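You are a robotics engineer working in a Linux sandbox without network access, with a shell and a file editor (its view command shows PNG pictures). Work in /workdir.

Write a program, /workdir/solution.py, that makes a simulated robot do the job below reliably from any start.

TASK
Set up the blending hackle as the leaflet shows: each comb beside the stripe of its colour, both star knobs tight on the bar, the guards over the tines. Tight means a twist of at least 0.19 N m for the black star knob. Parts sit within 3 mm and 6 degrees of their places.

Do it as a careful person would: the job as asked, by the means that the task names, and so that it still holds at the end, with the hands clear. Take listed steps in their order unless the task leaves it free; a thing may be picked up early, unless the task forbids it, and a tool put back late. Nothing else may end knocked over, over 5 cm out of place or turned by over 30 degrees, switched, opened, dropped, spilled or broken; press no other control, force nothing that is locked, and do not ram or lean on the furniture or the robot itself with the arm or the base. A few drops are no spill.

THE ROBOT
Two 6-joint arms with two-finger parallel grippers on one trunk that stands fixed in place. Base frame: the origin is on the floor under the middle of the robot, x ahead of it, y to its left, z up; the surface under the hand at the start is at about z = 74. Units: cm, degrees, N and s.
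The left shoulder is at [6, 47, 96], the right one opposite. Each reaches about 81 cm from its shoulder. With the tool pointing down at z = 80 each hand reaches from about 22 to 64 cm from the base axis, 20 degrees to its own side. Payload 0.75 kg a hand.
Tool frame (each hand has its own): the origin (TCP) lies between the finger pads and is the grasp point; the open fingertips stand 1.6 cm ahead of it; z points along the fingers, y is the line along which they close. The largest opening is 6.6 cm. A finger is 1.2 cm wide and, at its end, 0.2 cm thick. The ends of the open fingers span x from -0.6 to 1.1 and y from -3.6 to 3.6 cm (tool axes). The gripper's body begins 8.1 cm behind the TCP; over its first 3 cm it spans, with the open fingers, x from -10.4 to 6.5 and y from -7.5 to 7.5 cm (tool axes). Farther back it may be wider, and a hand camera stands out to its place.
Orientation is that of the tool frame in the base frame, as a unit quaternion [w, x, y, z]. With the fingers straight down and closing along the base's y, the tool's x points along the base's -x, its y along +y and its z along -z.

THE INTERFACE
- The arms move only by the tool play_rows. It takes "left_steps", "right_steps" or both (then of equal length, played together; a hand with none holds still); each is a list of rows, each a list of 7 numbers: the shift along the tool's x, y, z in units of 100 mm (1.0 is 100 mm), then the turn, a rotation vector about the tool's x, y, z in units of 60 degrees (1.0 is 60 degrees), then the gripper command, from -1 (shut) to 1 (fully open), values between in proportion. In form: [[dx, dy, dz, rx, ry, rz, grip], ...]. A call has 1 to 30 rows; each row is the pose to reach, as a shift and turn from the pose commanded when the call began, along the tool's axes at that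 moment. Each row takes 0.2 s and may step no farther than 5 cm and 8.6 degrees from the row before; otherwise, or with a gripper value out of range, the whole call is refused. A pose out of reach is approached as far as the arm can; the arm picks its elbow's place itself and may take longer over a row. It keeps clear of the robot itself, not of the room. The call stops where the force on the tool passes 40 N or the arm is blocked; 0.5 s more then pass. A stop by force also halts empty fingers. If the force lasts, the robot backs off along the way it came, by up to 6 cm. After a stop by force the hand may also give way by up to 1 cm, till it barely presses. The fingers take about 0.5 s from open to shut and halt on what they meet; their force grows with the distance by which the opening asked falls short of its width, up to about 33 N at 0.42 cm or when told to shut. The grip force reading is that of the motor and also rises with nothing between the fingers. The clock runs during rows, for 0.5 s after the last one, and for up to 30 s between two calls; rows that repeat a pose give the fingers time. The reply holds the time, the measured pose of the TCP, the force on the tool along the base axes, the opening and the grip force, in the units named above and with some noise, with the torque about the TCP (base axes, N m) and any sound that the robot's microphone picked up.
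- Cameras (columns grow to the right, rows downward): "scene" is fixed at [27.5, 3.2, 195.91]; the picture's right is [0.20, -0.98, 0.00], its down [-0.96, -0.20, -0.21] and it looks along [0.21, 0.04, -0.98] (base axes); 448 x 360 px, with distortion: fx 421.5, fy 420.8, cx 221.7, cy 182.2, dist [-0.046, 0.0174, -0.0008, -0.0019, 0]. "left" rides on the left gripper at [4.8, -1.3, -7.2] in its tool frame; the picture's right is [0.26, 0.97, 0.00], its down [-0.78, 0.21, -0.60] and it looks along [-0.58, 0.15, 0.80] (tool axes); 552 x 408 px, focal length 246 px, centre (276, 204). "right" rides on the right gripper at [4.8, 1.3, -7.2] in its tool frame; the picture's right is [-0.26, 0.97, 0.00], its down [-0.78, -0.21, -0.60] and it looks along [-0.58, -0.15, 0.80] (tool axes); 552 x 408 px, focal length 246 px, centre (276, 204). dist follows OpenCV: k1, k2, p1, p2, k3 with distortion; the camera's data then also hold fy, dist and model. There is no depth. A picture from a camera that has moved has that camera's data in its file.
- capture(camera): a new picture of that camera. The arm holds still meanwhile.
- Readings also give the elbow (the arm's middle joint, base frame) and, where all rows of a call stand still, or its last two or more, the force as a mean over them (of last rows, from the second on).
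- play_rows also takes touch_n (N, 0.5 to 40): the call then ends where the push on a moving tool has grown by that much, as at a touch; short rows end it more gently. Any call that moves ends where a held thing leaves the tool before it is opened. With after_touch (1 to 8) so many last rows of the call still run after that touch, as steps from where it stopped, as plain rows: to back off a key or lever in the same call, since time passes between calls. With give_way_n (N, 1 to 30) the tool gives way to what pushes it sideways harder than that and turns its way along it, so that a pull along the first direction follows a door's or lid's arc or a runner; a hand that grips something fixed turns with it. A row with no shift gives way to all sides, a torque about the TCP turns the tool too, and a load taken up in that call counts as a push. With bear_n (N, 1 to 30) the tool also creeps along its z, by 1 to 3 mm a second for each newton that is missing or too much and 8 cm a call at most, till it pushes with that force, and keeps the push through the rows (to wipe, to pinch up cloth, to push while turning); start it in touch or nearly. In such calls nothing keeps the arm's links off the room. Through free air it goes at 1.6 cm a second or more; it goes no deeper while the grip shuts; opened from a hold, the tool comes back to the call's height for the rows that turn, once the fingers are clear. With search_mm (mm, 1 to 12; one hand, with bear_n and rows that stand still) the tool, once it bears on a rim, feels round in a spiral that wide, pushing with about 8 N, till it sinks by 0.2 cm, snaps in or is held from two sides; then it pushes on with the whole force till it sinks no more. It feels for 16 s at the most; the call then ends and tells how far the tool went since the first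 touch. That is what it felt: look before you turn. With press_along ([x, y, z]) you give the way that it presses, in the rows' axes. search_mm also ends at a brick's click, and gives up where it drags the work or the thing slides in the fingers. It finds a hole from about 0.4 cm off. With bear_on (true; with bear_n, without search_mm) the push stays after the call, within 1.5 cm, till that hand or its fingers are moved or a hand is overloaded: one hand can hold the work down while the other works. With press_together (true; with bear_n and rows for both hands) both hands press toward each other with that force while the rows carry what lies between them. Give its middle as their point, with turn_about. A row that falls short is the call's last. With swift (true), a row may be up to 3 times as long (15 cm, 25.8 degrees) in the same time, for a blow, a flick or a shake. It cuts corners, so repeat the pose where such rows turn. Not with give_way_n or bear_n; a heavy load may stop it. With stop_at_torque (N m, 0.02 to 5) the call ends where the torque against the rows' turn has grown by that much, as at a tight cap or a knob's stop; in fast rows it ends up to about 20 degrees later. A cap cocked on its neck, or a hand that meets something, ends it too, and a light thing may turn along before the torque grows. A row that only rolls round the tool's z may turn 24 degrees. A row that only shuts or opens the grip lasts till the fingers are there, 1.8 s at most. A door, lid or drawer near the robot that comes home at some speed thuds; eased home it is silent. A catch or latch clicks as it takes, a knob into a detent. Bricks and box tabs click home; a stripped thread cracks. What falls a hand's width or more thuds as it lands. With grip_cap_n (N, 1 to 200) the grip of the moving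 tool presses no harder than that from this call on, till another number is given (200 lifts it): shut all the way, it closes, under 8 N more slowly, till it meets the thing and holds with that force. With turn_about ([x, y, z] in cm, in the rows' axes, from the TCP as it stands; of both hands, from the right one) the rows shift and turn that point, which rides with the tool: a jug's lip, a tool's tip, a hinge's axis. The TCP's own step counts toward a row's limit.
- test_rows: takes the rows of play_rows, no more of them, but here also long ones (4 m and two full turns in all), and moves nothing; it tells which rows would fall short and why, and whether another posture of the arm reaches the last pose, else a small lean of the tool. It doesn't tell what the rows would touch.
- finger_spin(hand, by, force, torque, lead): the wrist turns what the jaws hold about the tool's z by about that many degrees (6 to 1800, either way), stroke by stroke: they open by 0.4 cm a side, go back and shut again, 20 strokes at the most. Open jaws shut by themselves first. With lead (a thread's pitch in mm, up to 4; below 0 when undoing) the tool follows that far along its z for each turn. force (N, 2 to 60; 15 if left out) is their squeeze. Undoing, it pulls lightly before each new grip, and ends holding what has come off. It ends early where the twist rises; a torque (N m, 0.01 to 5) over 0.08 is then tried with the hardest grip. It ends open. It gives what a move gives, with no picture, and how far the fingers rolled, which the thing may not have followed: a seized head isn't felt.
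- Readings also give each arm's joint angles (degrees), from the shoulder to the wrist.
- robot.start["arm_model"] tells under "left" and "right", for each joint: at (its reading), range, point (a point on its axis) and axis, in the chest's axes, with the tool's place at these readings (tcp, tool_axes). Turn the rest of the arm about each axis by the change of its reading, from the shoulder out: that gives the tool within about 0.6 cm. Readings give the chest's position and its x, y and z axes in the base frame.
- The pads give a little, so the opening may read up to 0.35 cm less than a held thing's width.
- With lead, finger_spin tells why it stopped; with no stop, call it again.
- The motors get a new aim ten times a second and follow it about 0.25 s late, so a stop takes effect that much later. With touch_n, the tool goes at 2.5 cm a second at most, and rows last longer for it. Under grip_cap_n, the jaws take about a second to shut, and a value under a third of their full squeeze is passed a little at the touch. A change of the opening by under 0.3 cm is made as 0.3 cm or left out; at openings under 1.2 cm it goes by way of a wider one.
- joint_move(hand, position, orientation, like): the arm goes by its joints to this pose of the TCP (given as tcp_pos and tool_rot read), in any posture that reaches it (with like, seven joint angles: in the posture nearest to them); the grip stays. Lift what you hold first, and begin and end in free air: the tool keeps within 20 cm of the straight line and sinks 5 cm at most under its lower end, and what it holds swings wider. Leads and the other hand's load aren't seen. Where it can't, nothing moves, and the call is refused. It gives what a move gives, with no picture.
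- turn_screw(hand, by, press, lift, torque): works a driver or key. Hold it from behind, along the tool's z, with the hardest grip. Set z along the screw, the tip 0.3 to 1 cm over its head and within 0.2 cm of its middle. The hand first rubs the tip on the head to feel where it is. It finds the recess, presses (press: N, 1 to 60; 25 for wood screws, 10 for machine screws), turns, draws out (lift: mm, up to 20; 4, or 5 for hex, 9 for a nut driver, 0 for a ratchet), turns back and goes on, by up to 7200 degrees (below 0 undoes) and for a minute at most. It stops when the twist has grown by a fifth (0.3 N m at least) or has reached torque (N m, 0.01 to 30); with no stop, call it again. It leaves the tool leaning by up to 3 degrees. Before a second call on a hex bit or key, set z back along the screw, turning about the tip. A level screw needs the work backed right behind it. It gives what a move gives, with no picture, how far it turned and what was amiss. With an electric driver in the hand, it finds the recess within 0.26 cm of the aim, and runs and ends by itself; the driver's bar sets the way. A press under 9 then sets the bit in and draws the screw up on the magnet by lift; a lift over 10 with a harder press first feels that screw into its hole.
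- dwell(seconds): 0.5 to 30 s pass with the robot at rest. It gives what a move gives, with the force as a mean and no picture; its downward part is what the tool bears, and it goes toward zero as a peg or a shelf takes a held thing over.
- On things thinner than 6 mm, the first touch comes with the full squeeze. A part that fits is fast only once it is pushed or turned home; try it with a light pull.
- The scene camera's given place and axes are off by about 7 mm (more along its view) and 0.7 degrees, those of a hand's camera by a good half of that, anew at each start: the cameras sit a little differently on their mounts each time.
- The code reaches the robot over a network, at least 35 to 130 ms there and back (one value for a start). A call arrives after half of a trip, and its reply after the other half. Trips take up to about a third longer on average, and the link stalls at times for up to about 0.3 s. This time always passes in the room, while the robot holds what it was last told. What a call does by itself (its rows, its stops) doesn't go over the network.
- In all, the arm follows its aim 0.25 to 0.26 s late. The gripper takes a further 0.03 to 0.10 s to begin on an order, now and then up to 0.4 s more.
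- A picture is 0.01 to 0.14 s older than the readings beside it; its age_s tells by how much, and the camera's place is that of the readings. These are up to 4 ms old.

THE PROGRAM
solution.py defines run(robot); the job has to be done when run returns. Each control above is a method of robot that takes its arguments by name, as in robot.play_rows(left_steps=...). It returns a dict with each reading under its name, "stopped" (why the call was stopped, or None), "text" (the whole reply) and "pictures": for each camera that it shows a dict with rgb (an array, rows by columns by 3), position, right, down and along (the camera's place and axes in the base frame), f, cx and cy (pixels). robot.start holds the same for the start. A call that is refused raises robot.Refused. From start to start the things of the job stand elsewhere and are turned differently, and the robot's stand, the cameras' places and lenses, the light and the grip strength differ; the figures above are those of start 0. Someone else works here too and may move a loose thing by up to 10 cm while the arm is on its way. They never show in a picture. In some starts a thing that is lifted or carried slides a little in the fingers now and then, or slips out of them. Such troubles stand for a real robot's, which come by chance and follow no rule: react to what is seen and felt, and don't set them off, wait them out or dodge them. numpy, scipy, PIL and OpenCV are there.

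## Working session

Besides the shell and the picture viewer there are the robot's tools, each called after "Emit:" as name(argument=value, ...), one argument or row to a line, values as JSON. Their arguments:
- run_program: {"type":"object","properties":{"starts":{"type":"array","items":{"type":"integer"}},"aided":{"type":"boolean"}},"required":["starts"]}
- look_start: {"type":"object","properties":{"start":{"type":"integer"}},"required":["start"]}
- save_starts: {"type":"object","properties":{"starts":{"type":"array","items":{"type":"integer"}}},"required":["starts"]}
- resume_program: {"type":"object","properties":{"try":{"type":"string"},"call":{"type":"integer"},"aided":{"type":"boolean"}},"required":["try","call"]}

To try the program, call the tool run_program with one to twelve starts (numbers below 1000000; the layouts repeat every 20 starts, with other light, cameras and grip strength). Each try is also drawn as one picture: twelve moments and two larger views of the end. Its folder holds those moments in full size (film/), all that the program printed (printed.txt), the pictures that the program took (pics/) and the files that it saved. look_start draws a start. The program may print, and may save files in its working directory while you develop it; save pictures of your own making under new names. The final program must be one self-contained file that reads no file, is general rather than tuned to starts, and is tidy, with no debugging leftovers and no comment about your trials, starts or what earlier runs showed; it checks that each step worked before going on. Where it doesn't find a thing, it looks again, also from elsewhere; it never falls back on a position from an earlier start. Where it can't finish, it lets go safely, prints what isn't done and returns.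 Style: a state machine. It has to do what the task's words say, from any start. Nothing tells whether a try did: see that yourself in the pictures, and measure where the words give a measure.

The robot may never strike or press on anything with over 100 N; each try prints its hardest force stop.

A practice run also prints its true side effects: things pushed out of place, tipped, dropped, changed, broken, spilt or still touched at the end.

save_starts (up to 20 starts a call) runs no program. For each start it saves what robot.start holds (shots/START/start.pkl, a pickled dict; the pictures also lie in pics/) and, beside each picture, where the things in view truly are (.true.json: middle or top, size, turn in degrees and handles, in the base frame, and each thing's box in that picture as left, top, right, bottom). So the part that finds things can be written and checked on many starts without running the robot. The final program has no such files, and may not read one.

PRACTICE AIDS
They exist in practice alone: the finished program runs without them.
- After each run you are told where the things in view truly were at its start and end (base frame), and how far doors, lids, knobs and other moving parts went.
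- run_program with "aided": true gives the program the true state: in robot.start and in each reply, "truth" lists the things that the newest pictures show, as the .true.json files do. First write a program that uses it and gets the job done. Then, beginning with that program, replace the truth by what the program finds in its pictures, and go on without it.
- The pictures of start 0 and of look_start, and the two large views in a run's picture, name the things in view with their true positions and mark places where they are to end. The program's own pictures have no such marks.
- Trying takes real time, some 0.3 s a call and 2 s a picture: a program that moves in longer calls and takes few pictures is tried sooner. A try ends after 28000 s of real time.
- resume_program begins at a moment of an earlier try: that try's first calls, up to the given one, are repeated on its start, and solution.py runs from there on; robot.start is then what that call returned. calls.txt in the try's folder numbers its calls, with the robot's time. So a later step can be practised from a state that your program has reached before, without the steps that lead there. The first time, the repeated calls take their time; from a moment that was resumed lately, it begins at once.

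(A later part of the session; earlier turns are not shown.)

View /workdir/runs/043_start717/film.png

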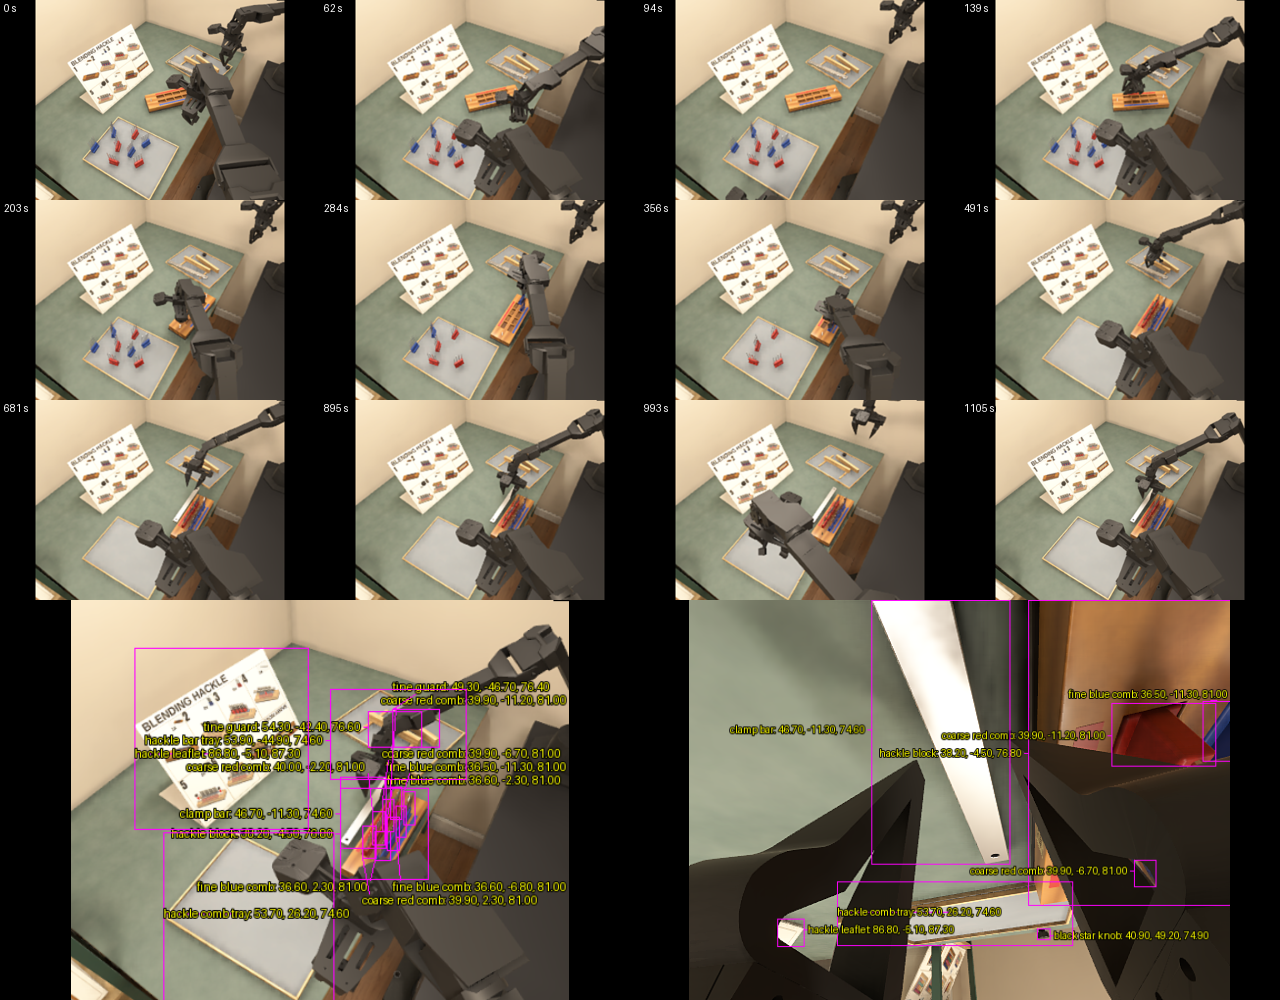

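```bash
cd /workdir && n=$(grep -n "=== BAR #346" runs/043_start717/log.txt | head -1 | cut -d: -f1) && sed -n "$n,\$p" runs/043_start717/log.txt | awk '/^=== BAR/{p=1} /^=== SURVEY/{p=0} p' | sed 's/  */ /g' | cut -c1-170 | head -75
```

```text
=== BAR #346 t593 real 624
 #347 t598 r rows 13 tip [ 49.79 -16.39 78.67] miss [0.05 0.09 0.18] lean 23 w 3.94 F [0.9, 0.9, 4.1] 
 #347 t598 l rows 18 tip [49.65 8.22 78.72] miss [0.18 0.12 0.1 ] lean 22 w 4.0 F [0.6, 0.2, 3.2] 
 sight #348r share 0.98 n 59 bar [ 45.45 -10.72 74.54] yaw 90 tilt 3 off [-6.51 4.23 -0.84 3.16 -0.39 -0.12]
 sight #349l share 0.85 n 29 bar [45.63 -9.79 75.87] yaw 91 tilt 0 off [-5.57 4.04 0.48 0.28 -0.04 0.21]
!!! bar: the fingers can't get at the bar
=== CHOOSE #349 t598 real 630
 askew 
=== BAR #349 t598 real 630
 #350 t604 l rows 18 tip [ 29.17 34.93 106.08] miss [ 0.17 -0.07 0.08] lean 10 w 4.0 F [7.0, -3.7, 2.8] 
 #351 t607 r rows 11 tip [ 45.78 -13.5 77.48] miss [ 0.16 -0.11 0.27] lean 37 w 3.94 F [-0.4, -1.2, 6.3] 
 sight #352r share 0.99 n 72 bar [ 45.74 -11.99 75.17] yaw 91 tilt 4 off [-1.27 -0.24 0.66 0.7 0.51 0.14]
 #353 grip r 3.7 -> 3.64 0.1
!!! bar: something is in the right hand's way
=== RECOVER #355 t612 real 642
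=== BAR #386 t666 real 692
 #388 t682 r rows 34 tip [ 46.04 -14.34 77.56] miss [0.04 0.03 0.19] lean 32 w 4.0 F [1.1, 0.4, 4.6] 
 sight #389r share 0.99 n 73 bar [ 45.71 -12.02 75.2 ] yaw 91 tilt 0 off [-0.02 0.25 0.68 0.08 -0.26 -0.24]
 #390 grip r 3.7 -> 3.71 0.1
!!! bar: something is in the right hand's way
=== RECOVER #392 t688 real 706
=== BAR #421 t740 real 754
 #422 t753 r rows 24 tip [ 45.83 -13.94 78.55] miss [0.08 0.04 0.19] lean 24 w 4.0 F [1.3, 0.8, 3.2] 
 sight #423r share 0.96 n 74 bar [ 45.71 -12.09 75.26] yaw 91 tilt 0 off [ 0.07 0.02 -0.02 0.27 -0.08 -0.11]
 #424 grip r 3.7 -> 3.71 0.0
!!! bar: something is in the right hand's way
=== RECOVER #426 t758 real 765
=== BAR #455 t810 real 809
 #456 t822 r rows 25 tip [ 46.03 -13.94 78.13] miss [0.18 0.24 0.16] lean 28 w 4.0 F [1.0, 0.0, 3.4] 
 sight #457r share 0.97 n 73 bar [ 45.71 -11.95 75.25] yaw 91 tilt 0 off [ 0.11 0.11 0.26 0.26 0.07 -0.25]
 #458 grip r 3.7 -> 3.71 0.1
 #459 t826 r rows 7 tip [ 46.66 -12.18 75.5 ] miss [ 0.96 -0.23 1.23] lean 29 w 3.71 F [-6.1, -7.9, 16.0] 
 #460 t827 r rows 5 tip [ 46.7 -12.17 75.49] miss [ 1. -0.22 1.22] lean 29 w 3.73 F [-4.9, -10.1, 28.2] 
 #461 grip r 0.0 -> 0.0 24.0
!!! bar: the fingers did not get the bar
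=== RECOVER #461 t829 real 821
 #462 grip r 1.4 -> 1.37 0.0
=== BAR #491 t881 real 873
 #492 t895 r rows 24 tip [ 47.06 -13.57 78.51] miss [-0.01 0.21 0.35] lean 16 w 3.96 F [2.0, 1.0, 3.7] 
 sight #493r share 0.98 n 83 bar [ 46.86 -10.99 75.24] yaw 91 tilt 0 off [ 1.55 0.13 0.3 0.11 -0.06 -0.09]
 #494 grip r 3.7 -> 3.65 0.0
!!! bar: something is in the right hand's way
=== RECOVER #496 t900 real 888
=== BAR #525 t951 real 937
 #526 t964 r rows 24 tip [ 47. -12.1 78.78] miss [0.12 0.21 0.3 ] lean 16 w 3.96 F [2.7, 1.5, 3.0] 
 sight #527r share 0.96 n 79 bar [ 46.86 -10.92 75.29] yaw 91 tilt 0 off [ 0.15 -0. 0.03 0.05 0.12 0.16]
 #528 grip r 3.7 -> 3.65 0.0
!!! bar: something is in the right hand's way
=== RECOVER #530 t970 real 951
=== BAR #558 t1015 real 998
 #559 t1026 l rows 14 tip [ 29.17 35.02 106.08] miss [0.17 0.02 0.08] lean 10 w 6.61 F [6.1, -5.3, 3.6] 
 #560 t1030 r rows 18 tip [ 47.11 -12.29 78.25] miss [ 0.11 -0.09 0.17] lean 16 w 3.96 F [1.5, 1.6, 4.3] 
 sight #561r share 0.98 n 80 bar [ 46.86 -10.89 75.22] yaw 91 tilt 0 off [ 0.07 0.11 0.37 0.12 0.02 -0.35]
 #562 grip r 3.7 -> 3.65 0.0
!!! bar: something is in the right hand's way
=== RECOVER #564 t1035 real 1012
=== BAR #593 t1087 real 1060
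 #594 t1100 r rows 24 tip [ 47.03 -12.25 78.65] miss [0.09 0.04 0.27] lean 16 w 3.96 F [1.9, 1.7, 3.3] 
 sight #595r share 1.00 n 82 bar [ 46.87 -10.89 75.21] yaw 91 tilt 0 off [0.16 0.04 0.06 0.24 0.07 0.01]
 #596 grip r 3.7 -> 3.65 0.1
!!! bar: something is in the right hand's way
=== RECOVER #598 t1105 real 1074
real time 1074
```

```bash
cd /workdir && cat src/30_arm.py
```

```text
# ------------------------------------------------------------------ the arms

SHOULDER = np.array([6.0, 47.0, 96.0])
UPPER_ARM, ELBOW_SET, FOREARM, HAND = 30.0, 5.955, 30.0, 19.97
JOINT_LOW = np.array([-170, -45, 33, -115, 14, -168])
JOINT_HIGH = np.array([170, 66, 150, 115, 122, 168])
STIFFNESS = np.array([1.2, 4.0, 5.0, 0.8, 2.5, 0.15])  # N m a degree
OPEN = 6.6
LEANS = (-38.0, 50.0)  # within these the hand keeps off the table; above zero the camera is on the low side
TABLE = 74.0
DOWN = np.diag([-1.0, 1.0, -1.0, 1.0])
TIPS = shift(0.47, 0.0, 1.6)
CAMERAS = {
    "left": frame([[0.2563, -0.7758, -0.5765], [0.9666, 0.2055, 0.1531], [0, -0.5965, 0.8026]], [4.858, -1.2, -7.138]),
    "right": frame([[-0.2562, -0.7756, -0.5769], [0.9666, -0.2054, -0.1531], [0, -0.5969, 0.8024]],
                   [4.865, 1.263, -7.223]),
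}
# How far the terms of an arm's error model may stray: base, flange, joint zeros, waves of the big joints, links.
ERROR_SIGMA = np.r_[[0.3] * 6, [0.15] * 3, [0.3] * 3, 1, 1, 1, 2.5, 1.5, 2.5, [0.45] * 6, 0.3, 0.3]


def hand_pose(point, heading, lean=0.0, towards=None):
    """The tool with its fingertips at the point, its camera facing the heading and its fingers leaning.

    They point away from the wrist towards the heading, unless another bearing is given."""
    towards = heading if towards is None else towards
    return shift(*point) @ turn(z=towards) @ turn(y=-lean) @ turn(z=heading - towards) @ DOWN @ inverse(TIPS)


def forward(shoulder, angles, stretch=(0.0, 0.0)):
    waist, lift, elbow, roll, pitch, spin = angles
    return (shift(*shoulder) @ turn(z=waist) @ turn(y=lift) @ shift(ELBOW_SET, 0, UPPER_ARM + stretch[0])
            @ turn(y=elbow) @ shift(z=FOREARM + stretch[1]) @ turn(z=roll) @ turn(y=pitch) @ turn(z=spin)
            @ shift(z=HAND))


def backward(shoulder, pose):
    """The joint angles for a tool pose; for one out of reach, those of the straight arm."""
    wrist = pose[:3, 3] - HAND * pose[:3, 2] - shoulder
    upper, span = np.hypot(UPPER_ARM, ELBOW_SET), np.linalg.norm(wrist)
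    bend = np.arctan2(ELBOW_SET, UPPER_ARM)
    cosines = (upper ** 2 + span ** 2 - FOREARM ** 2) / (2 * upper * span), \
        (span ** 2 - upper ** 2 - FOREARM ** 2) / (2 * upper * FOREARM)
    inner, outer = np.arccos(np.clip(cosines, -1, 1))
    waist, lift, elbow = np.degrees([np.arctan2(wrist[1], wrist[0]),
                                     np.arctan2(np.hypot(*wrist[:2]), wrist[2]) - inner - bend, outer + bend])
    rest = (turn(z=waist) @ turn(y=lift + elbow))[:3, :3].T @ pose[:3, :3]
    roll, spin = np.arctan2(rest[1, 2], rest[0, 2]), np.arctan2(rest[2, 1], -rest[2, 0])
    return np.r_[waist, lift, elbow, np.degrees([roll, np.arccos(np.clip(rest[2, 2], -1, 1)), spin])]


def in_range(angles, spare=0.0):
    return bool(((angles > JOINT_LOW - spare) & (angles < JOINT_HIGH + spare)).all())


def finger_rows(width):
    """Samples along the dark outline of the two open fingertips."""
    rows = []
    for side in (1, -1):
        front = np.array([0.964, side * (width / 2 + 0.031), 1.672])
        rear = np.array([-0.016, side * (width / 2 - 0.019), 1.555])
        for a, b, outward in ((front, front + [0.609, side * 1.275, -3], [1, 0, 0.6]), (front, rear, [0, -side, 0.5]),
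                              (rear, rear + [-1.053, side * 0.285, -3], [-0.3, -side, 0])):
            rows.append(edge_rows(a, b, outward, -GREY, CAMERAS["left"][:3, 3], spacing=0.01))
    return np.vstack(rows)


def finger_body(side, levels):
    return Convex([[x, side * y, z] for z, xs, ys in levels for x in xs for y in ys])


FINGERS = {side: [finger_body(side, [(1.72, (-0.08, 1.02), (-0.05, 0.1)), (-4.2, (-2.15, 2.25), (0.45, 2.6))]),
                  finger_body(side, [(-4.05, (-2.1, 2.35), (0.4, 2.5)), (-4.7, (-2.3, 3.0), (0.4, 2.65)),
                                     (-6.2, (-2.8, 2.95), (0.4, 2.75))])] for side in (1, -1)}
PALM, WRIST = box(16.9, 15, -18, -8.1, x=-1.95), prism(5.5, -24, -18, 8)


def finger_screens(pose, width):
    return [(pose @ shift(y=side * width / 2), bodies) for side, bodies in FINGERS.items()]


class Trouble(Exception):
    """A step did not work."""


class Rethink(Trouble):
    """A part was seen to lie otherwise than the step had reckoned with."""


class Arm:
    """One arm. Its poses are those of the real fingers: the motor readings corrected by an error model."""

    def __init__(self, robot, name):
        self.robot, self.name = robot, name
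        self.side = 1 if name == "left" else -1
        self.shoulder = SHOULDER * [1, self.side, 1]
        self.errors = np.zeros(len(ERROR_SIGMA))
        self.mount = CAMERAS[name]
        self.gains = np.ones(3)
        self.opening = OPEN
        self.part = self.hold = self.taken = None  # what it holds; how that lies in it now, and did at first
        self.read(robot.start)
        self.resume()

    def read(self, reply):
        w, x, y, z = reply[self.name + "_tool_rot"]
        joints = np.delete(reply[self.name + "_joint angles"], 2) * [-self.side, 1, 1, -self.side, 1, -self.side]
        axes = Rotation.from_quat([x, y, z, w]).as_matrix() + forward(self.shoulder, joints)[:3, :3]
        self.angles = backward(self.shoulder, frame(axes, reply[self.name + "_tcp_pos"]))
        self.width = reply[self.name + "_grip_width"]
        self.reply = reply

    def pose_at(self, angles, errors=None):
        errors = self.errors if errors is None else errors
        wave = np.radians(2 * (angles[:3] - [-35 * self.side, 35, 70]))
        swing = errors[18:21] * np.sin(wave) + errors[21:24] * (np.cos(wave) - 1)
        angles = angles + errors[12:18] + np.r_[swing, 0, 0, 0]
        base = moved(shift(*self.shoulder), errors[:6])
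        return moved(base @ forward(np.zeros(3), angles, errors[24:26]), errors[6:12])

    @property
    def pose(self):
        return self.pose_at(self.angles)

    @property
    def tips(self):
        return (self.pose @ TIPS)[:3, 3]

    @property
    def foot(self):
        """The fingertips or, if they hold a part, the point of its underside under them; in the tool's frame."""
        if not self.part:
            return TIPS[:3, 3]
        return apply(self.hold, [*apply(inverse(self.hold), TIPS[:3, 3])[:2], -self.part.kind.height])

    def solve(self, pose):
        """The joint angles that put the real fingers at this pose."""
        ideal = angles = backward(self.shoulder, pose)
        aim = pose
        for _ in range(3):
            aim = pose @ inverse(self.pose_at(angles)) @ forward(self.shoulder, angles)
            angles = backward(self.shoulder, aim)
        angles[5] = ideal[5] + wrap(angles[5] - ideal[5])
        return angles

    def reaches(self, pose):
        return in_range(self.solve(pose))

    def nearest(self, pose):
        """The pose, tipped about the foot towards the shoulder as far as the arm's length needs."""
        foot = apply(pose, self.foot)
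        radial = flat(*foot, self.bearing(foot))
        for lean in range(40):
            tipped = radial @ turn(y=-lean) @ inverse(radial) @ pose
            if self.solve(tipped)[2] > JOINT_LOW[2] + 1:
                break
        return tipped

    def swung(self, offset):
        """The pose, turned about the wrist so that the foot shifts by a small offset."""
        wrist = apply(self.pose, [0, 0, -HAND])
        lever = apply(self.pose, self.foot) - wrist
        return shift(*wrist) @ turn(*np.degrees(np.cross(lever, offset) / (lever @ lever))) @ shift(*-wrist) @ self.pose

    def bearing(self, point):
        return np.degrees(np.arctan2(point[1] - self.shoulder[1], point[0] - self.shoulder[0]))

    def distance(self, point):
        return np.linalg.norm(point[:2] - self.shoulder[:2])

    def slack(self, angles):
        """How far each joint sags under its order, and how far friction lets it trail."""
        lift, fore = np.radians([angles[1], angles[1] + angles[2]])
        load = 5.4 * np.sin(lift + 0.17) + 2.9 * np.sin(fore)
        return (np.array([0, 0.2 + 0.14 * load, 0.35, 0, 0, 0]),
                np.array([0.06, 0.16 + 0.095 * abs(load), 0.2, 0.06, 0.06, 0.06]))

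    def levers(self, angles):
        """For each joint, its torque for a unit force on the fingertips along each of the base axes."""
        steps = np.r_[np.zeros((1, 6)), 1e-3 * np.eye(6)]
        tips = [(forward(self.shoulder, angles + step) @ TIPS)[:3, 3] for step in steps]
        return np.degrees(np.array(tips[1:]) - tips[0]) * 10

    def order_for(self, angles, way, push=None):
        sag, trail = self.slack(angles)
        strain = 0 if push is None else self.levers(angles) @ push / STIFFNESS
        return forward(self.shoulder, angles - sag + way * trail + strain)

    def push(self):
        """The force of the fingertips, told by how far the joints stay from their orders."""
        sag, trail = self.slack(self.angles)
        strain = backward(self.shoulder, self.aim) + sag - self.way * trail - self.angles
        weight = 1 / (0.15 + 0.3 * trail[:5]) / STIFFNESS[:5]
        return np.linalg.lstsq(self.levers(self.angles)[:5] * weight[:, None],
                               (strain * STIFFNESS)[:5] * weight, rcond=None)[0]

    def twist(self):
        """The torque about the fingers' direction, in N m."""
        return abs(self.pose[:3, 2] @ self.reply[self.name + "_torque"])

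    def resume(self):
        """Takes up from the readings after the robot has moved or stopped by itself."""
        self.way, self.drawn = np.zeros(6), False
        self.aim = self.order_for(self.angles, self.way)

    def orders(self, path, push):
        """The orders that lead the joints along a path, each joint with the lead that its friction needs."""
        orders, before, turned = [], self.angles, self.angles[1]
        for angles in path:
            moving = np.abs(angles - before) > 0.04
            if moving[1] and (angles[1] - before[1]) * self.way[1] <= 0:
                turned = before[1]
            self.way = np.where(moving, np.sign(angles - before), self.way)
            before = np.where(moving, angles, before)
            orders.append(self.order_for(angles, self.way, push))
        self.drawn = abs(before[1] - turned) >= min(2.5, np.ptp(np.r_[self.angles[1], path[:, 1]]) / 2)
        return orders

    def settle(self):
        """Reckons from the readings after a free move where the motors' aim really is. Tells whether it arrived.

        A shoulder that turned back at the very end may have stuck anywhere within its friction."""
        ways = [self.way] if self.drawn else [np.r_[self.way[0], way, self.way[2:]] for way in np.linspace(-1, 1, 9)]
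        drifts = np.array([difference(self.aim, self.order_for(self.angles, way)) for way in ways])
        sizes = np.linalg.norm(drifts[:, :3], axis=1)
        if sizes.min() > 1.6:
            return False
        self.way = ways[sizes.argmin()]
        self.aim = moved(self.aim, drifts[sizes.argmin()] * (1.0 if sizes.min() > 0.5 else 0.6))
        return True

    def route(self, stations, speed=3.5, straight=True):
        """Joint angles for rows through the stations, at a speed in cm a row, slowing down at the end."""
        dense, last = [self.angles], self.pose
        for station in stations:
            step = difference(last, station)
            count = int(max(np.linalg.norm(step[:3]) / 2, np.linalg.norm(step[3:]) / 6)) + 1
            if straight:
                dense += [self.solve(moved(last, step * k / count)) for k in range(1, count + 1)]
            else:
                dense += list(np.linspace(dense[-1], self.solve(station), count + 1)[1:])
            last = station
        dense = np.array(dense)
        if not in_range(dense[-1], 3.5):
            raise Trouble(f"the {self.name} hand can't reach there")
        poses = [forward(self.shoulder, angles) for angles in dense]
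        steps = np.array([difference(a, b) for a, b in zip(poses, poses[1:])])
        lengths = np.maximum(np.linalg.norm(steps[:, :3], axis=1), np.linalg.norm(steps[:, 3:], axis=1) / 2.2)
        marks = np.r_[0, np.cumsum(np.maximum(lengths, 0.25 * np.abs(np.diff(dense, axis=0)).max(1)) + 1e-6)]
        stops, pace = [marks[-1]], min(speed, 0.12)
        while stops[-1] - pace > 0:
            stops.append(stops[-1] - pace)
            pace = min(speed, 2.5 * pace)
        return np.array([[np.interp(stop, marks, joint) for joint in dense.T] for stop in stops[::-1]])

    def go(self, *stations, speed=3.5, straight=True, **options):
        return drive({self: self.route(stations, speed, straight)}, **options)

    def feel(self):
        """Lets the robot feel round with the held part, pressing down, till that sinks.

        A search that runs out leaves the motors' aim unknown, so it is ended with a stop by touch."""
        down = -self.pose[2, :3]
        unknown = play([{self: self.aim}] * 2, True, bear_n=8, search_mm=4, press_along=down.tolist())
        self.resume()
        if unknown and self.go(shift(z=-2.5) @ self.pose, speed=0.2, free=False, may_stop=True, touch_n=1):
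            raise Trouble(f"the {self.name} hand feels nothing under it")

    def view(self, picture=None):
        picture = picture or self.robot.capture(camera=self.name)["pictures"][self.name]
        view = View(picture, self.pose @ self.mount, self.gains)
        view.arm, view.angles = self, self.angles
        view.screens = finger_screens(self.pose, self.width)
        return view

    def outlook(self, pose):
        """What the camera would have in sight with the open hand at this pose."""
        view = View(self.robot.start["pictures"][self.name], pose @ self.mount)
        view.screens = finger_screens(pose, OPEN)
        return view

    def balance(self, view):
        """Sets the camera's gains so that the table has its usual colour."""
        pixels = view.project(np.dstack([Plan((33, -45), (62, 45), 0.5).grid, np.full((58, 180), TABLE)]))
        colours = view.sample(cv2.blur(view.rgb, (5, 5)), pixels)[view.inside(pixels)] + 1
        logs = np.log(colours)
        warm, green = logs[:, 0] - logs[:, 2], logs[:, 1] - (logs[:, 0] + logs[:, 2]) / 2
        table = (np.abs(warm - 0.08) < 0.2) & (green > 0.06) & (colours[:, 1] > 60)
        if table.sum() > 200:
            change = np.array([132, 142, 127]) / np.median(colours[table], 0)
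            self.gains = self.gains * change
            view.rgb, view.shades = np.minimum(view.rgb * change, 255 * self.gains.min()).astype(np.float32), {}

    def find_fingers(self, picture):
        """Measures the camera's place on the gripper from the open fingers in its picture."""
        rows = finger_rows(self.width)
        fit = fit_pose([View(picture, CAMERAS[self.name])], lambda eye: rows, np.eye(4), [0.35] * 3 + [0.25] * 3,
                       (24, 24, 16, 10, 6, 4, 3, 2))
        self.mount = inverse(fit.pose) @ CAMERAS[self.name]
        return fit.share > 0.8


def drive(paths, free=True, push=None, may_stop=False, **options):
    """Leads arms along paths of joint angles, all at once. Tells whether they got through.

    A free move is to touch nothing, and backs off if it does; push is the force that the fingertips are to exert."""
    count = max(len(path) for path in paths.values())
    orders = {}
    for arm, path in paths.items():
        marks = np.linspace(len(path), 1, count)[::-1] - 1
        orders[arm] = [arm.aim] + arm.orders(np.transpose([np.interp(marks, range(len(path)), joint)
                                                           for joint in np.transpose(path)]), push)
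    rows = []
    for index in range(count):
        steps = {arm: difference(*poses[index:index + 2]) for arm, poses in orders.items()}
        parts = 1 + int(max(max(np.linalg.norm(step[:3]) / 4.7, np.linalg.norm(step[3:]) / 8.4)
                            for step in steps.values()))
        rows += [{arm: moved(orders[arm][index], step * k / parts) for arm, step in steps.items()}
                 for k in range(1, parts + 1)]
    done = all(play(rows[first:first + 30], may_stop, **options) for first in range(0, len(rows), 30))
    hindered = [arm.name for arm in paths if done and free and not arm.settle()]
    if hindered:
        play(rows[:-8:-1], may_stop=True)
        for arm in paths:
            arm.resume()
        raise Trouble(f"something is in the {hindered[0]} hand's way")
    return done


def grip(arms, opening):
    for arm in arms:
        arm.opening = opening
    if not play([{arm: arm.aim for arm in arms}] * 2, may_stop=True):  # a stop by force halts the fingers too
        play([{arm: arm.aim for arm in arms}] * 2)


def play(rows, may_stop=False, **options):
    """Sends rows, each an order for the same arms, to the motors."""
    for arm in rows[0]:
        jaws = float(np.clip(2 * arm.opening / OPEN - 1, -1, 1))
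        options[arm.name + "_steps"] = [(difference(arm.aim, row[arm]) / [10, 10, 10, 60, 60, 60]).tolist() + [jaws]
                                        for row in rows]
    reply = arm.robot.play_rows(**options)
    for arm, order in rows[-1].items():
        arm.read(reply)
        arm.aim = order
        if reply["stopped"]:
            arm.resume()
    if reply["stopped"] and not may_stop:
        raise Trouble(f"the {arm.name} arm was stopped: {reply['stopped']}")
    return not reply["stopped"]


class Calibration:
    """A Kalman filter over both arms' error models and the places of the things that lie flat on the table."""

    def __init__(self, arms):
        self.arms = arms
        self.values = np.zeros(2 * len(ERROR_SIGMA))
        self.covariance = np.diag(np.tile(ERROR_SIGMA, 2) ** 2)
        self.marks = {}

    def add(self, name, pose):
        """Starts a landmark anew near this pose."""
        if name not in self.marks:
            self.marks[name] = len(self.values), pose[2, 3]
            self.values, self.covariance = np.pad(self.values, (0, 3)), np.pad(self.covariance, (0, 3))
        own = slice(self.marks[name][0], self.marks[name][0] + 3)
        self.values[own] = pose[0, 3], pose[1, 3], yaw_of(pose)
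        self.covariance[own], self.covariance[:, own] = 0, 0
        self.covariance[own, own] = np.diag([10.0, 10.0, 20.0]) ** 2

    def loosen(self, name, cm, degrees):
        """Allows for a landmark having crept."""
        own = self.marks[name][0] + np.arange(3)
        self.covariance[own, own] += np.square([cm, cm, degrees])

    def place(self, name, values=None):
        first, height = self.marks[name]
        x, y, yaw = (self.values if values is None else values)[first:first + 3]
        return flat(x, y, height, yaw)

    def update(self, name, view, fit):
        """Takes in a sighting of a landmark, and puts the view's camera where the new model has it."""
        arm, size = view.arm, len(ERROR_SIGMA)
        seen = inverse(view.pose) @ fit.pose
        own = size * self.arms.index(arm) + np.arange(size)
        used = np.r_[own, self.marks[name][0] + np.arange(3)]
        noise = 4 * fit.covariance + np.diag([0.1, 0.1, 0.15, 0.8, 0.8, 0.3]) ** 2

        def misfit(values):
            return difference(self.place(name, values), arm.pose_at(view.angles, values[own]) @ arm.mount @ seen)

        for fresh in (False, True):
            values = self.values
            for _ in range(2):
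                slopes, now = np.zeros((6, len(values))), misfit(values)
                slopes[:, used] = np.array([misfit(values + 1e-3 * step) - now
                                            for step in np.eye(len(values))[used]]).T * 1e3
                surprise = now + slopes @ (self.values - values)
                weight = np.linalg.inv(slopes @ self.covariance @ slopes.T + noise)
                gain = self.covariance @ slopes.T @ weight
                values = self.values - gain @ surprise
            if surprise @ weight @ surprise < 30:
                self.values, self.covariance = values, self.covariance - gain @ slopes @ self.covariance
                break
            if not fresh:  # either the landmark was moved, or the arm's model is wrong
                self.add(name, flat(*fit.pose[:2, 3], self.marks[name][1], yaw_of(fit.pose)))
                self.covariance[own, own] += (0.3 * ERROR_SIGMA) ** 2
        for number, each in enumerate(self.arms):
            each.errors = self.values[size * number:size * (number + 1)].copy()
        view.move_to(arm.pose_at(view.angles) @ arm.mount)
        return view.pose @ seen
```

```bash
cd /workdir && cat src/50_room.py; cat dev/g.py
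```

```text
# ------------------------------------------------------------------ what is where

WORK_DEPTH = 35.0  # things are put no farther than this behind the table's edge
STAND = np.linspace((20, -70, 83.5), (20, 70, 83.5), 141)  # the front edge of the robot's own stand, with a margin
GROUND = Plan((10, -80), (90, 70), 0.25)
LOOKOUTS = [((29, 35, 106), 0, 10), ((42, 52, 104), -90, 0), ((42, 35, 104), -90, 0), ((38, 17, 104), -90, 5)]


def lookout(arm, number, survey=0):
    """Where a hand looks from; each further survey does so from somewhere else."""
    point, heading, lean = LOOKOUTS[number]
    swing = np.sin(2.0 * survey)
    point = np.add(point, [4 * swing, 3 * np.sin(3.7 * survey), -3 * abs(swing)])
    return hand_pose(point * [1, arm.side, 1], (heading + 12 * swing) * arm.side, lean)


class Room:
    """The table and the things on it, as the hand cameras have shown them."""

    def __init__(self, robot):
        self.arms = self.left, self.right = Arm(robot, "left"), Arm(robot, "right")
        self.calibration = Calibration(self.arms)
        self.edge = self.wall = None  # the table's front edge, and its right end
        self.block = self.bare = None
        self.surveys = 0
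        self.trays, self.loose, self.fitted = {}, [], []

    @property
    def front(self):
        """Where the table begins to be of use: at its edge, or clear of the robot's stand."""
        return max(self.edge, STAND[0, 0] + 3.5)

    def things(self, but=()):
        """Pose and kind of all that rests on the table, leaving out the given parts and kinds."""
        found = [(pose, TRAY, None) for pose in self.trays.values()] + [(p.pose, p.kind, p) for p in self.loose]
        if self.block is not None:
            found += [(self.block, BLOCK, None)] + [(self.block @ p.pose, p.kind, p) for p in self.fitted]
        return [(pose, kind) for pose, kind, part in found if kind not in but and (part is None or part not in but)]

    def screens(self, but=()):
        held = [(arm.pose @ arm.hold, arm.part.kind) for arm in self.arms if arm.part and arm.part not in but]
        return [(pose, kind.bodies) for pose, kind in self.things([TRAY, *but]) + held]

    def obstacles(self, but=()):
        return np.vstack([STAND, *(apply(pose, kind.skin) for pose, kind in self.things(but))])

    def in_tray(self, pose):
        offsets = [apply(inverse(tray), pose[:3, 3])[:2] for tray in self.trays.values()]
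        return any((np.abs(offset) < TRAY_SIZE / 2).all() for offset in offsets)

    def open_ground(self, but=(), bare=False):
        """A function that tells how far level points, given as complex numbers, lie from the things.

        With bare, all that was not seen to be the table's bare top counts as a thing too."""
        free = self.bare.copy() if bare else np.ones_like(self.bare)
        for pose, kind in self.things(but):
            GROUND.paint(free, apply(pose, kind.skin), 0)
        gaps = GROUND.cell * np.subtract(*(cv2.distanceTransform(mask, cv2.DIST_L2, 5) for mask in (free, 1 - free)))
        return lambda points: gaps[GROUND.cells(points.real, points.imag)]

    def free_spots(self, kind, wish):
        """Costs and poses in which a part can stand free on the table; the roomiest and nearest to the wish first."""
        steps, half = np.arange(-30.0, 31.0), (kind.size[0] - kind.size[1]) / 2
        offsets, gap, spots = np.add.outer(steps, 1j * steps).ravel(), self.open_ground(bare=True), {}
        centres = complex(*wish[:2, 3]) + offsets
        for yaw in yaw_of(wish) + np.array([0, 8, -8, 16, -16]):
            spine = np.linspace(-half, half, 2 + int(2 * half)) * np.exp(1j * np.radians(yaw))
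            room = gap(centres[:, None] + spine).min(1) - kind.size[1] / 2
            beyond = np.maximum(centres.real + spine.real.max() - self.front - WORK_DEPTH, 0)
            costs = np.abs(offsets) + 0.15 * abs(yaw - yaw_of(wish)) + 6 * np.maximum(2.0 - room, 0) + 10 * beyond
            for k in np.flatnonzero((room >= 0.4) & (centres.real > STAND[0, 0] + 8)):
                cell = np.round(offsets[k] / 2.5)
                spots[cell] = min(spots.get(cell, (np.inf,)), (costs[k], centres[k].real, centres[k].imag, yaw))
        return [(cost, flat(x, y, TABLE + kind.height, yaw)) for cost, x, y, yaw in sorted(spots.values())]

    def see_block(self, view):
        """Finds the block in the view. Gives its pose as this view has it, or None."""
        screens, fit, sigma = self.screens([BLOCK]), None, [1, 1, 0.5, 2, 2, 3]
        if self.block is not None:
            fit = fit_pose([view], block_model, self.block, sigma, NEAR, screens)
            if fit.share < 0.75:
                fit = fit_pose([view], block_model, self.block, [2, 2, 1, 3, 3, 5], (16, *WIDE), screens)
        searched = fit is None or fit.share < 0.7
        if searched:
            fit = best_fit([view], block_model, search_block([view]), [3, 3, 1.5, 4, 4, 8], WIDE)
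            fit = fit_pose([view], block_model, with_blue_left(view, fit.pose), [1, 1, 1, 3, 3, 3], NEAR, screens)
        if 0.6 < fit.share < 0.9 and fit.count > 40:  # its long edges fit anywhere along it
            guesses = [fit.pose @ shift(x) for x in (1.5, -1.5, 3, -3, 4.5, -4.5)]
            along = best_fit([view], block_model, guesses, sigma, NEAR, screens, 0.97)
            fit = along if along.worth() > 1.25 * fit.worth() else fit
        if fit.share < 0.7 or fit.count < (40 if searched else 12):
            return None
        if "block" not in self.calibration.marks:
            self.calibration.add("block", flat(*fit.pose[:2, 3], BLOCK_TOP, yaw_of(fit.pose)))
        self.calibration.loosen("block", 0.03, 0.07)
        seen = self.calibration.update("block", view, fit)
        self.block = self.calibration.place("block")
        return fit_pose([view], block_model, seen, [0.5, 0.5, 0.2, 0.2, 0.2, 1], (2, 1.5),
                        self.screens([BLOCK]), self.block).pose

    def see_tray(self, view, side):
        name, sigma, fit = f"tray {side}", [3, 3, 1.5, 3, 3, 5], None
        if side in self.trays:
            fit = fit_pose([view], tray_model, self.trays[side], sigma, WIDE)
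        if fit is None or fit.share < 0.6:
            fit = fit_pose([view], tray_model, search_tray([view], side)[1], sigma, WIDE)
        if fit.share > 0.6 and fit.count > 40:
            if side not in self.trays:
                self.calibration.add(name, flat(*fit.pose[:2, 3], TRAY_TOP, yaw_of(fit.pose)))
            self.calibration.update(name, view, fit)
            self.trays[side] = self.calibration.place(name)

    def look_round(self):
        """Looks over the whole table from both sides, finds the block and the trays anew and gives the views."""
        views = []
        for number in range(len(LOOKOUTS)):
            last = number == len(LOOKOUTS) - 1
            for arms in ([[arm] for arm in self.arms] if last else [self.arms]):
                drive({arm: arm.route([lookout(arm, number, self.surveys)], straight=False) for arm in arms})
                for arm in arms:
                    views.append(arm.view())
                    if number == 0 and self.edge is None:
                        arm.balance(views[-1])
                    if not last:
                        self.see_tray(views[-1], arm.side)
                    if number > 0:
                        self.see_block(views[-1])
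                    if last:
                        arm.go(lookout(arm, number - 1), straight=False)
        self.surveys += 1
        if self.block is None:
            raise Trouble("the block is not to be seen")
        self.trays = {side: self.calibration.place(f"tray {side}") for side in self.trays}
        for view in views:
            view.move_to(view.arm.pose_at(view.angles) @ view.arm.mount)
        self.edge = self.edge or search_border(views, (12, -45), (48, 45), 0)
        self.wall = self.wall or search_border(views, (self.edge + 2, -82), (self.edge + 36, -54), 1)
        return views

    def take_stock(self, views):
        """Finds the bare ground and the loose parts in the views."""
        known, self.loose = self.loose, []
        for view in views:
            view.hide(self.screens())
        self.bare = (GROUND.layer(views, "table", TABLE, unseen=-1) > -0.3).astype(np.uint8)
        for kind in (BLUE_COMB, RED_COMB, BAR, GUARD, KNOB):
            hints = [part.pose for part in known if part.kind in kind.forms]
            for spot in [self.spot, self.spot_fallen] if kind is GUARD else [self.spot]:
                wanted = len(self.empty_seats(kind)) - len(self.parts(kind))
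                if wanted > 0:
                    guesses = [*hints, *kind.search(views, (self.edge + 0.5, -66), (self.edge + 46, 58))]
                    parts = spot(kind, views, guesses)[:wanted]
                    self.loose += parts
                    for view in views:
                        view.hide([(part.pose, part.kind.bodies) for part in parts])
        for pose, kind in self.things([TRAY, *self.fitted]):  # the ground is bare once these have been moved
            GROUND.paint(self.bare, apply(level(pose), box(*kind.size[:2] + 4, 0, 1).corners), 1)
        self.bare = cv2.morphologyEx(self.bare, cv2.MORPH_CLOSE, disc(1 / GROUND.cell))
        self.bare[GROUND.grid[..., 0] < self.edge + 0.5] = 0

    @staticmethod
    def best_views(kind, views, pose):
        points = apply(pose, kind.model(np.array([0.0, 10.0, 30.0]))[:, :3])
        return sorted(views, key=lambda view: -view.shows(points).mean() / np.linalg.norm(view.eye - pose[:3, 3]))[:3]

    def spot(self, kind, views, guesses):
        """The loose parts of a kind that these views show near the guesses, the surest first."""
        fits = [max((kind.fit(view, guess, NEAR) for view in self.best_views(kind, views, guess)), key=Fit.worth)
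                for guess in guesses]
        parts = []
        for fit in sorted(fits, key=Fit.worth, reverse=True):
            part = Part(kind, fit.pose if kind.falls and toppled(fit.pose) else level(fit.pose))
            if fit.share > kind.sure_far and fit.count > 12 and not any(part.overlaps(other) for other in parts):
                parts.append(part)
        return parts

    def spot_fallen(self, kind, views, guesses):
        """At most one guard that may lie any way. Much fits in one view, so the other views have to bear it out."""
        scores = []
        for guess in guesses:
            for fit in (kind.fit_fallen(view, guess) for view in self.best_views(kind, views, guess)):
                if fit.share > 0.7 and fit.count > 40:
                    witnesses, model = self.best_views(fit.kind, views, fit.pose), fit.kind.model
                    part = Part(fit.kind, fit_pose(witnesses, model, fit.pose, [2, 2, 2, 6, 8, 6], WIDE).pose)
                    shares = [fit_pose([view], model, part.pose, [0.2] * 3 + [1] * 3).share for view in witnesses]
                    scores += [(np.mean(shares), part)] * (not any(part.overlaps(other) for other in self.parts(kind)))
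        score, part = max(scores, key=lambda score: score[0], default=(0, None))
        return [part] * int(score > 0.74)

    def parts(self, kind):
        return [part for part in self.loose if part.kind in kind.forms]

    def sitter(self, kind, seat):
        return next((part for part in self.fitted if part.kind is kind and apart(seat, part.pose) < 1), None)

    def empty_seats(self, kind):
        return [seat for seat in SEATS[kind] if not self.sitter(kind, seat)]
"""from g import * : the present sources and the dev tools"""
import sys; sys.path.insert(0,'/workdir/dev')
from play import *; from tools import *
g=fresh(); globals().update({k:v for k,v in g.items() if k not in('print','run') and not k.startswith('__')})
def runs(pat): return sorted((d.split('/')[-1] for p in pat.split(',') for d in glob.glob('/workdir/runs/'+p)),key=lambda d:(d[:3],int(d.split('start')[1])))
def D(v,items,scale=2,crop=None,gamma=.8): return draw(g,v,items,scale=scale,crop=crop,gamma=gamma)
GREEN,REDC,CYAN=(0,255,0),(255,0,0),(0,255,255)
def rep_iter(run):
    f=open(f'/workdir/runs/{run}/replies.pkl','rb'); n=-1
    while True:
        try: k,kw,rep=pickle.load(f)
        except Exception: break
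        if isinstance(rep,str): continue
        n+=1; yield n,k,kw,rep
```

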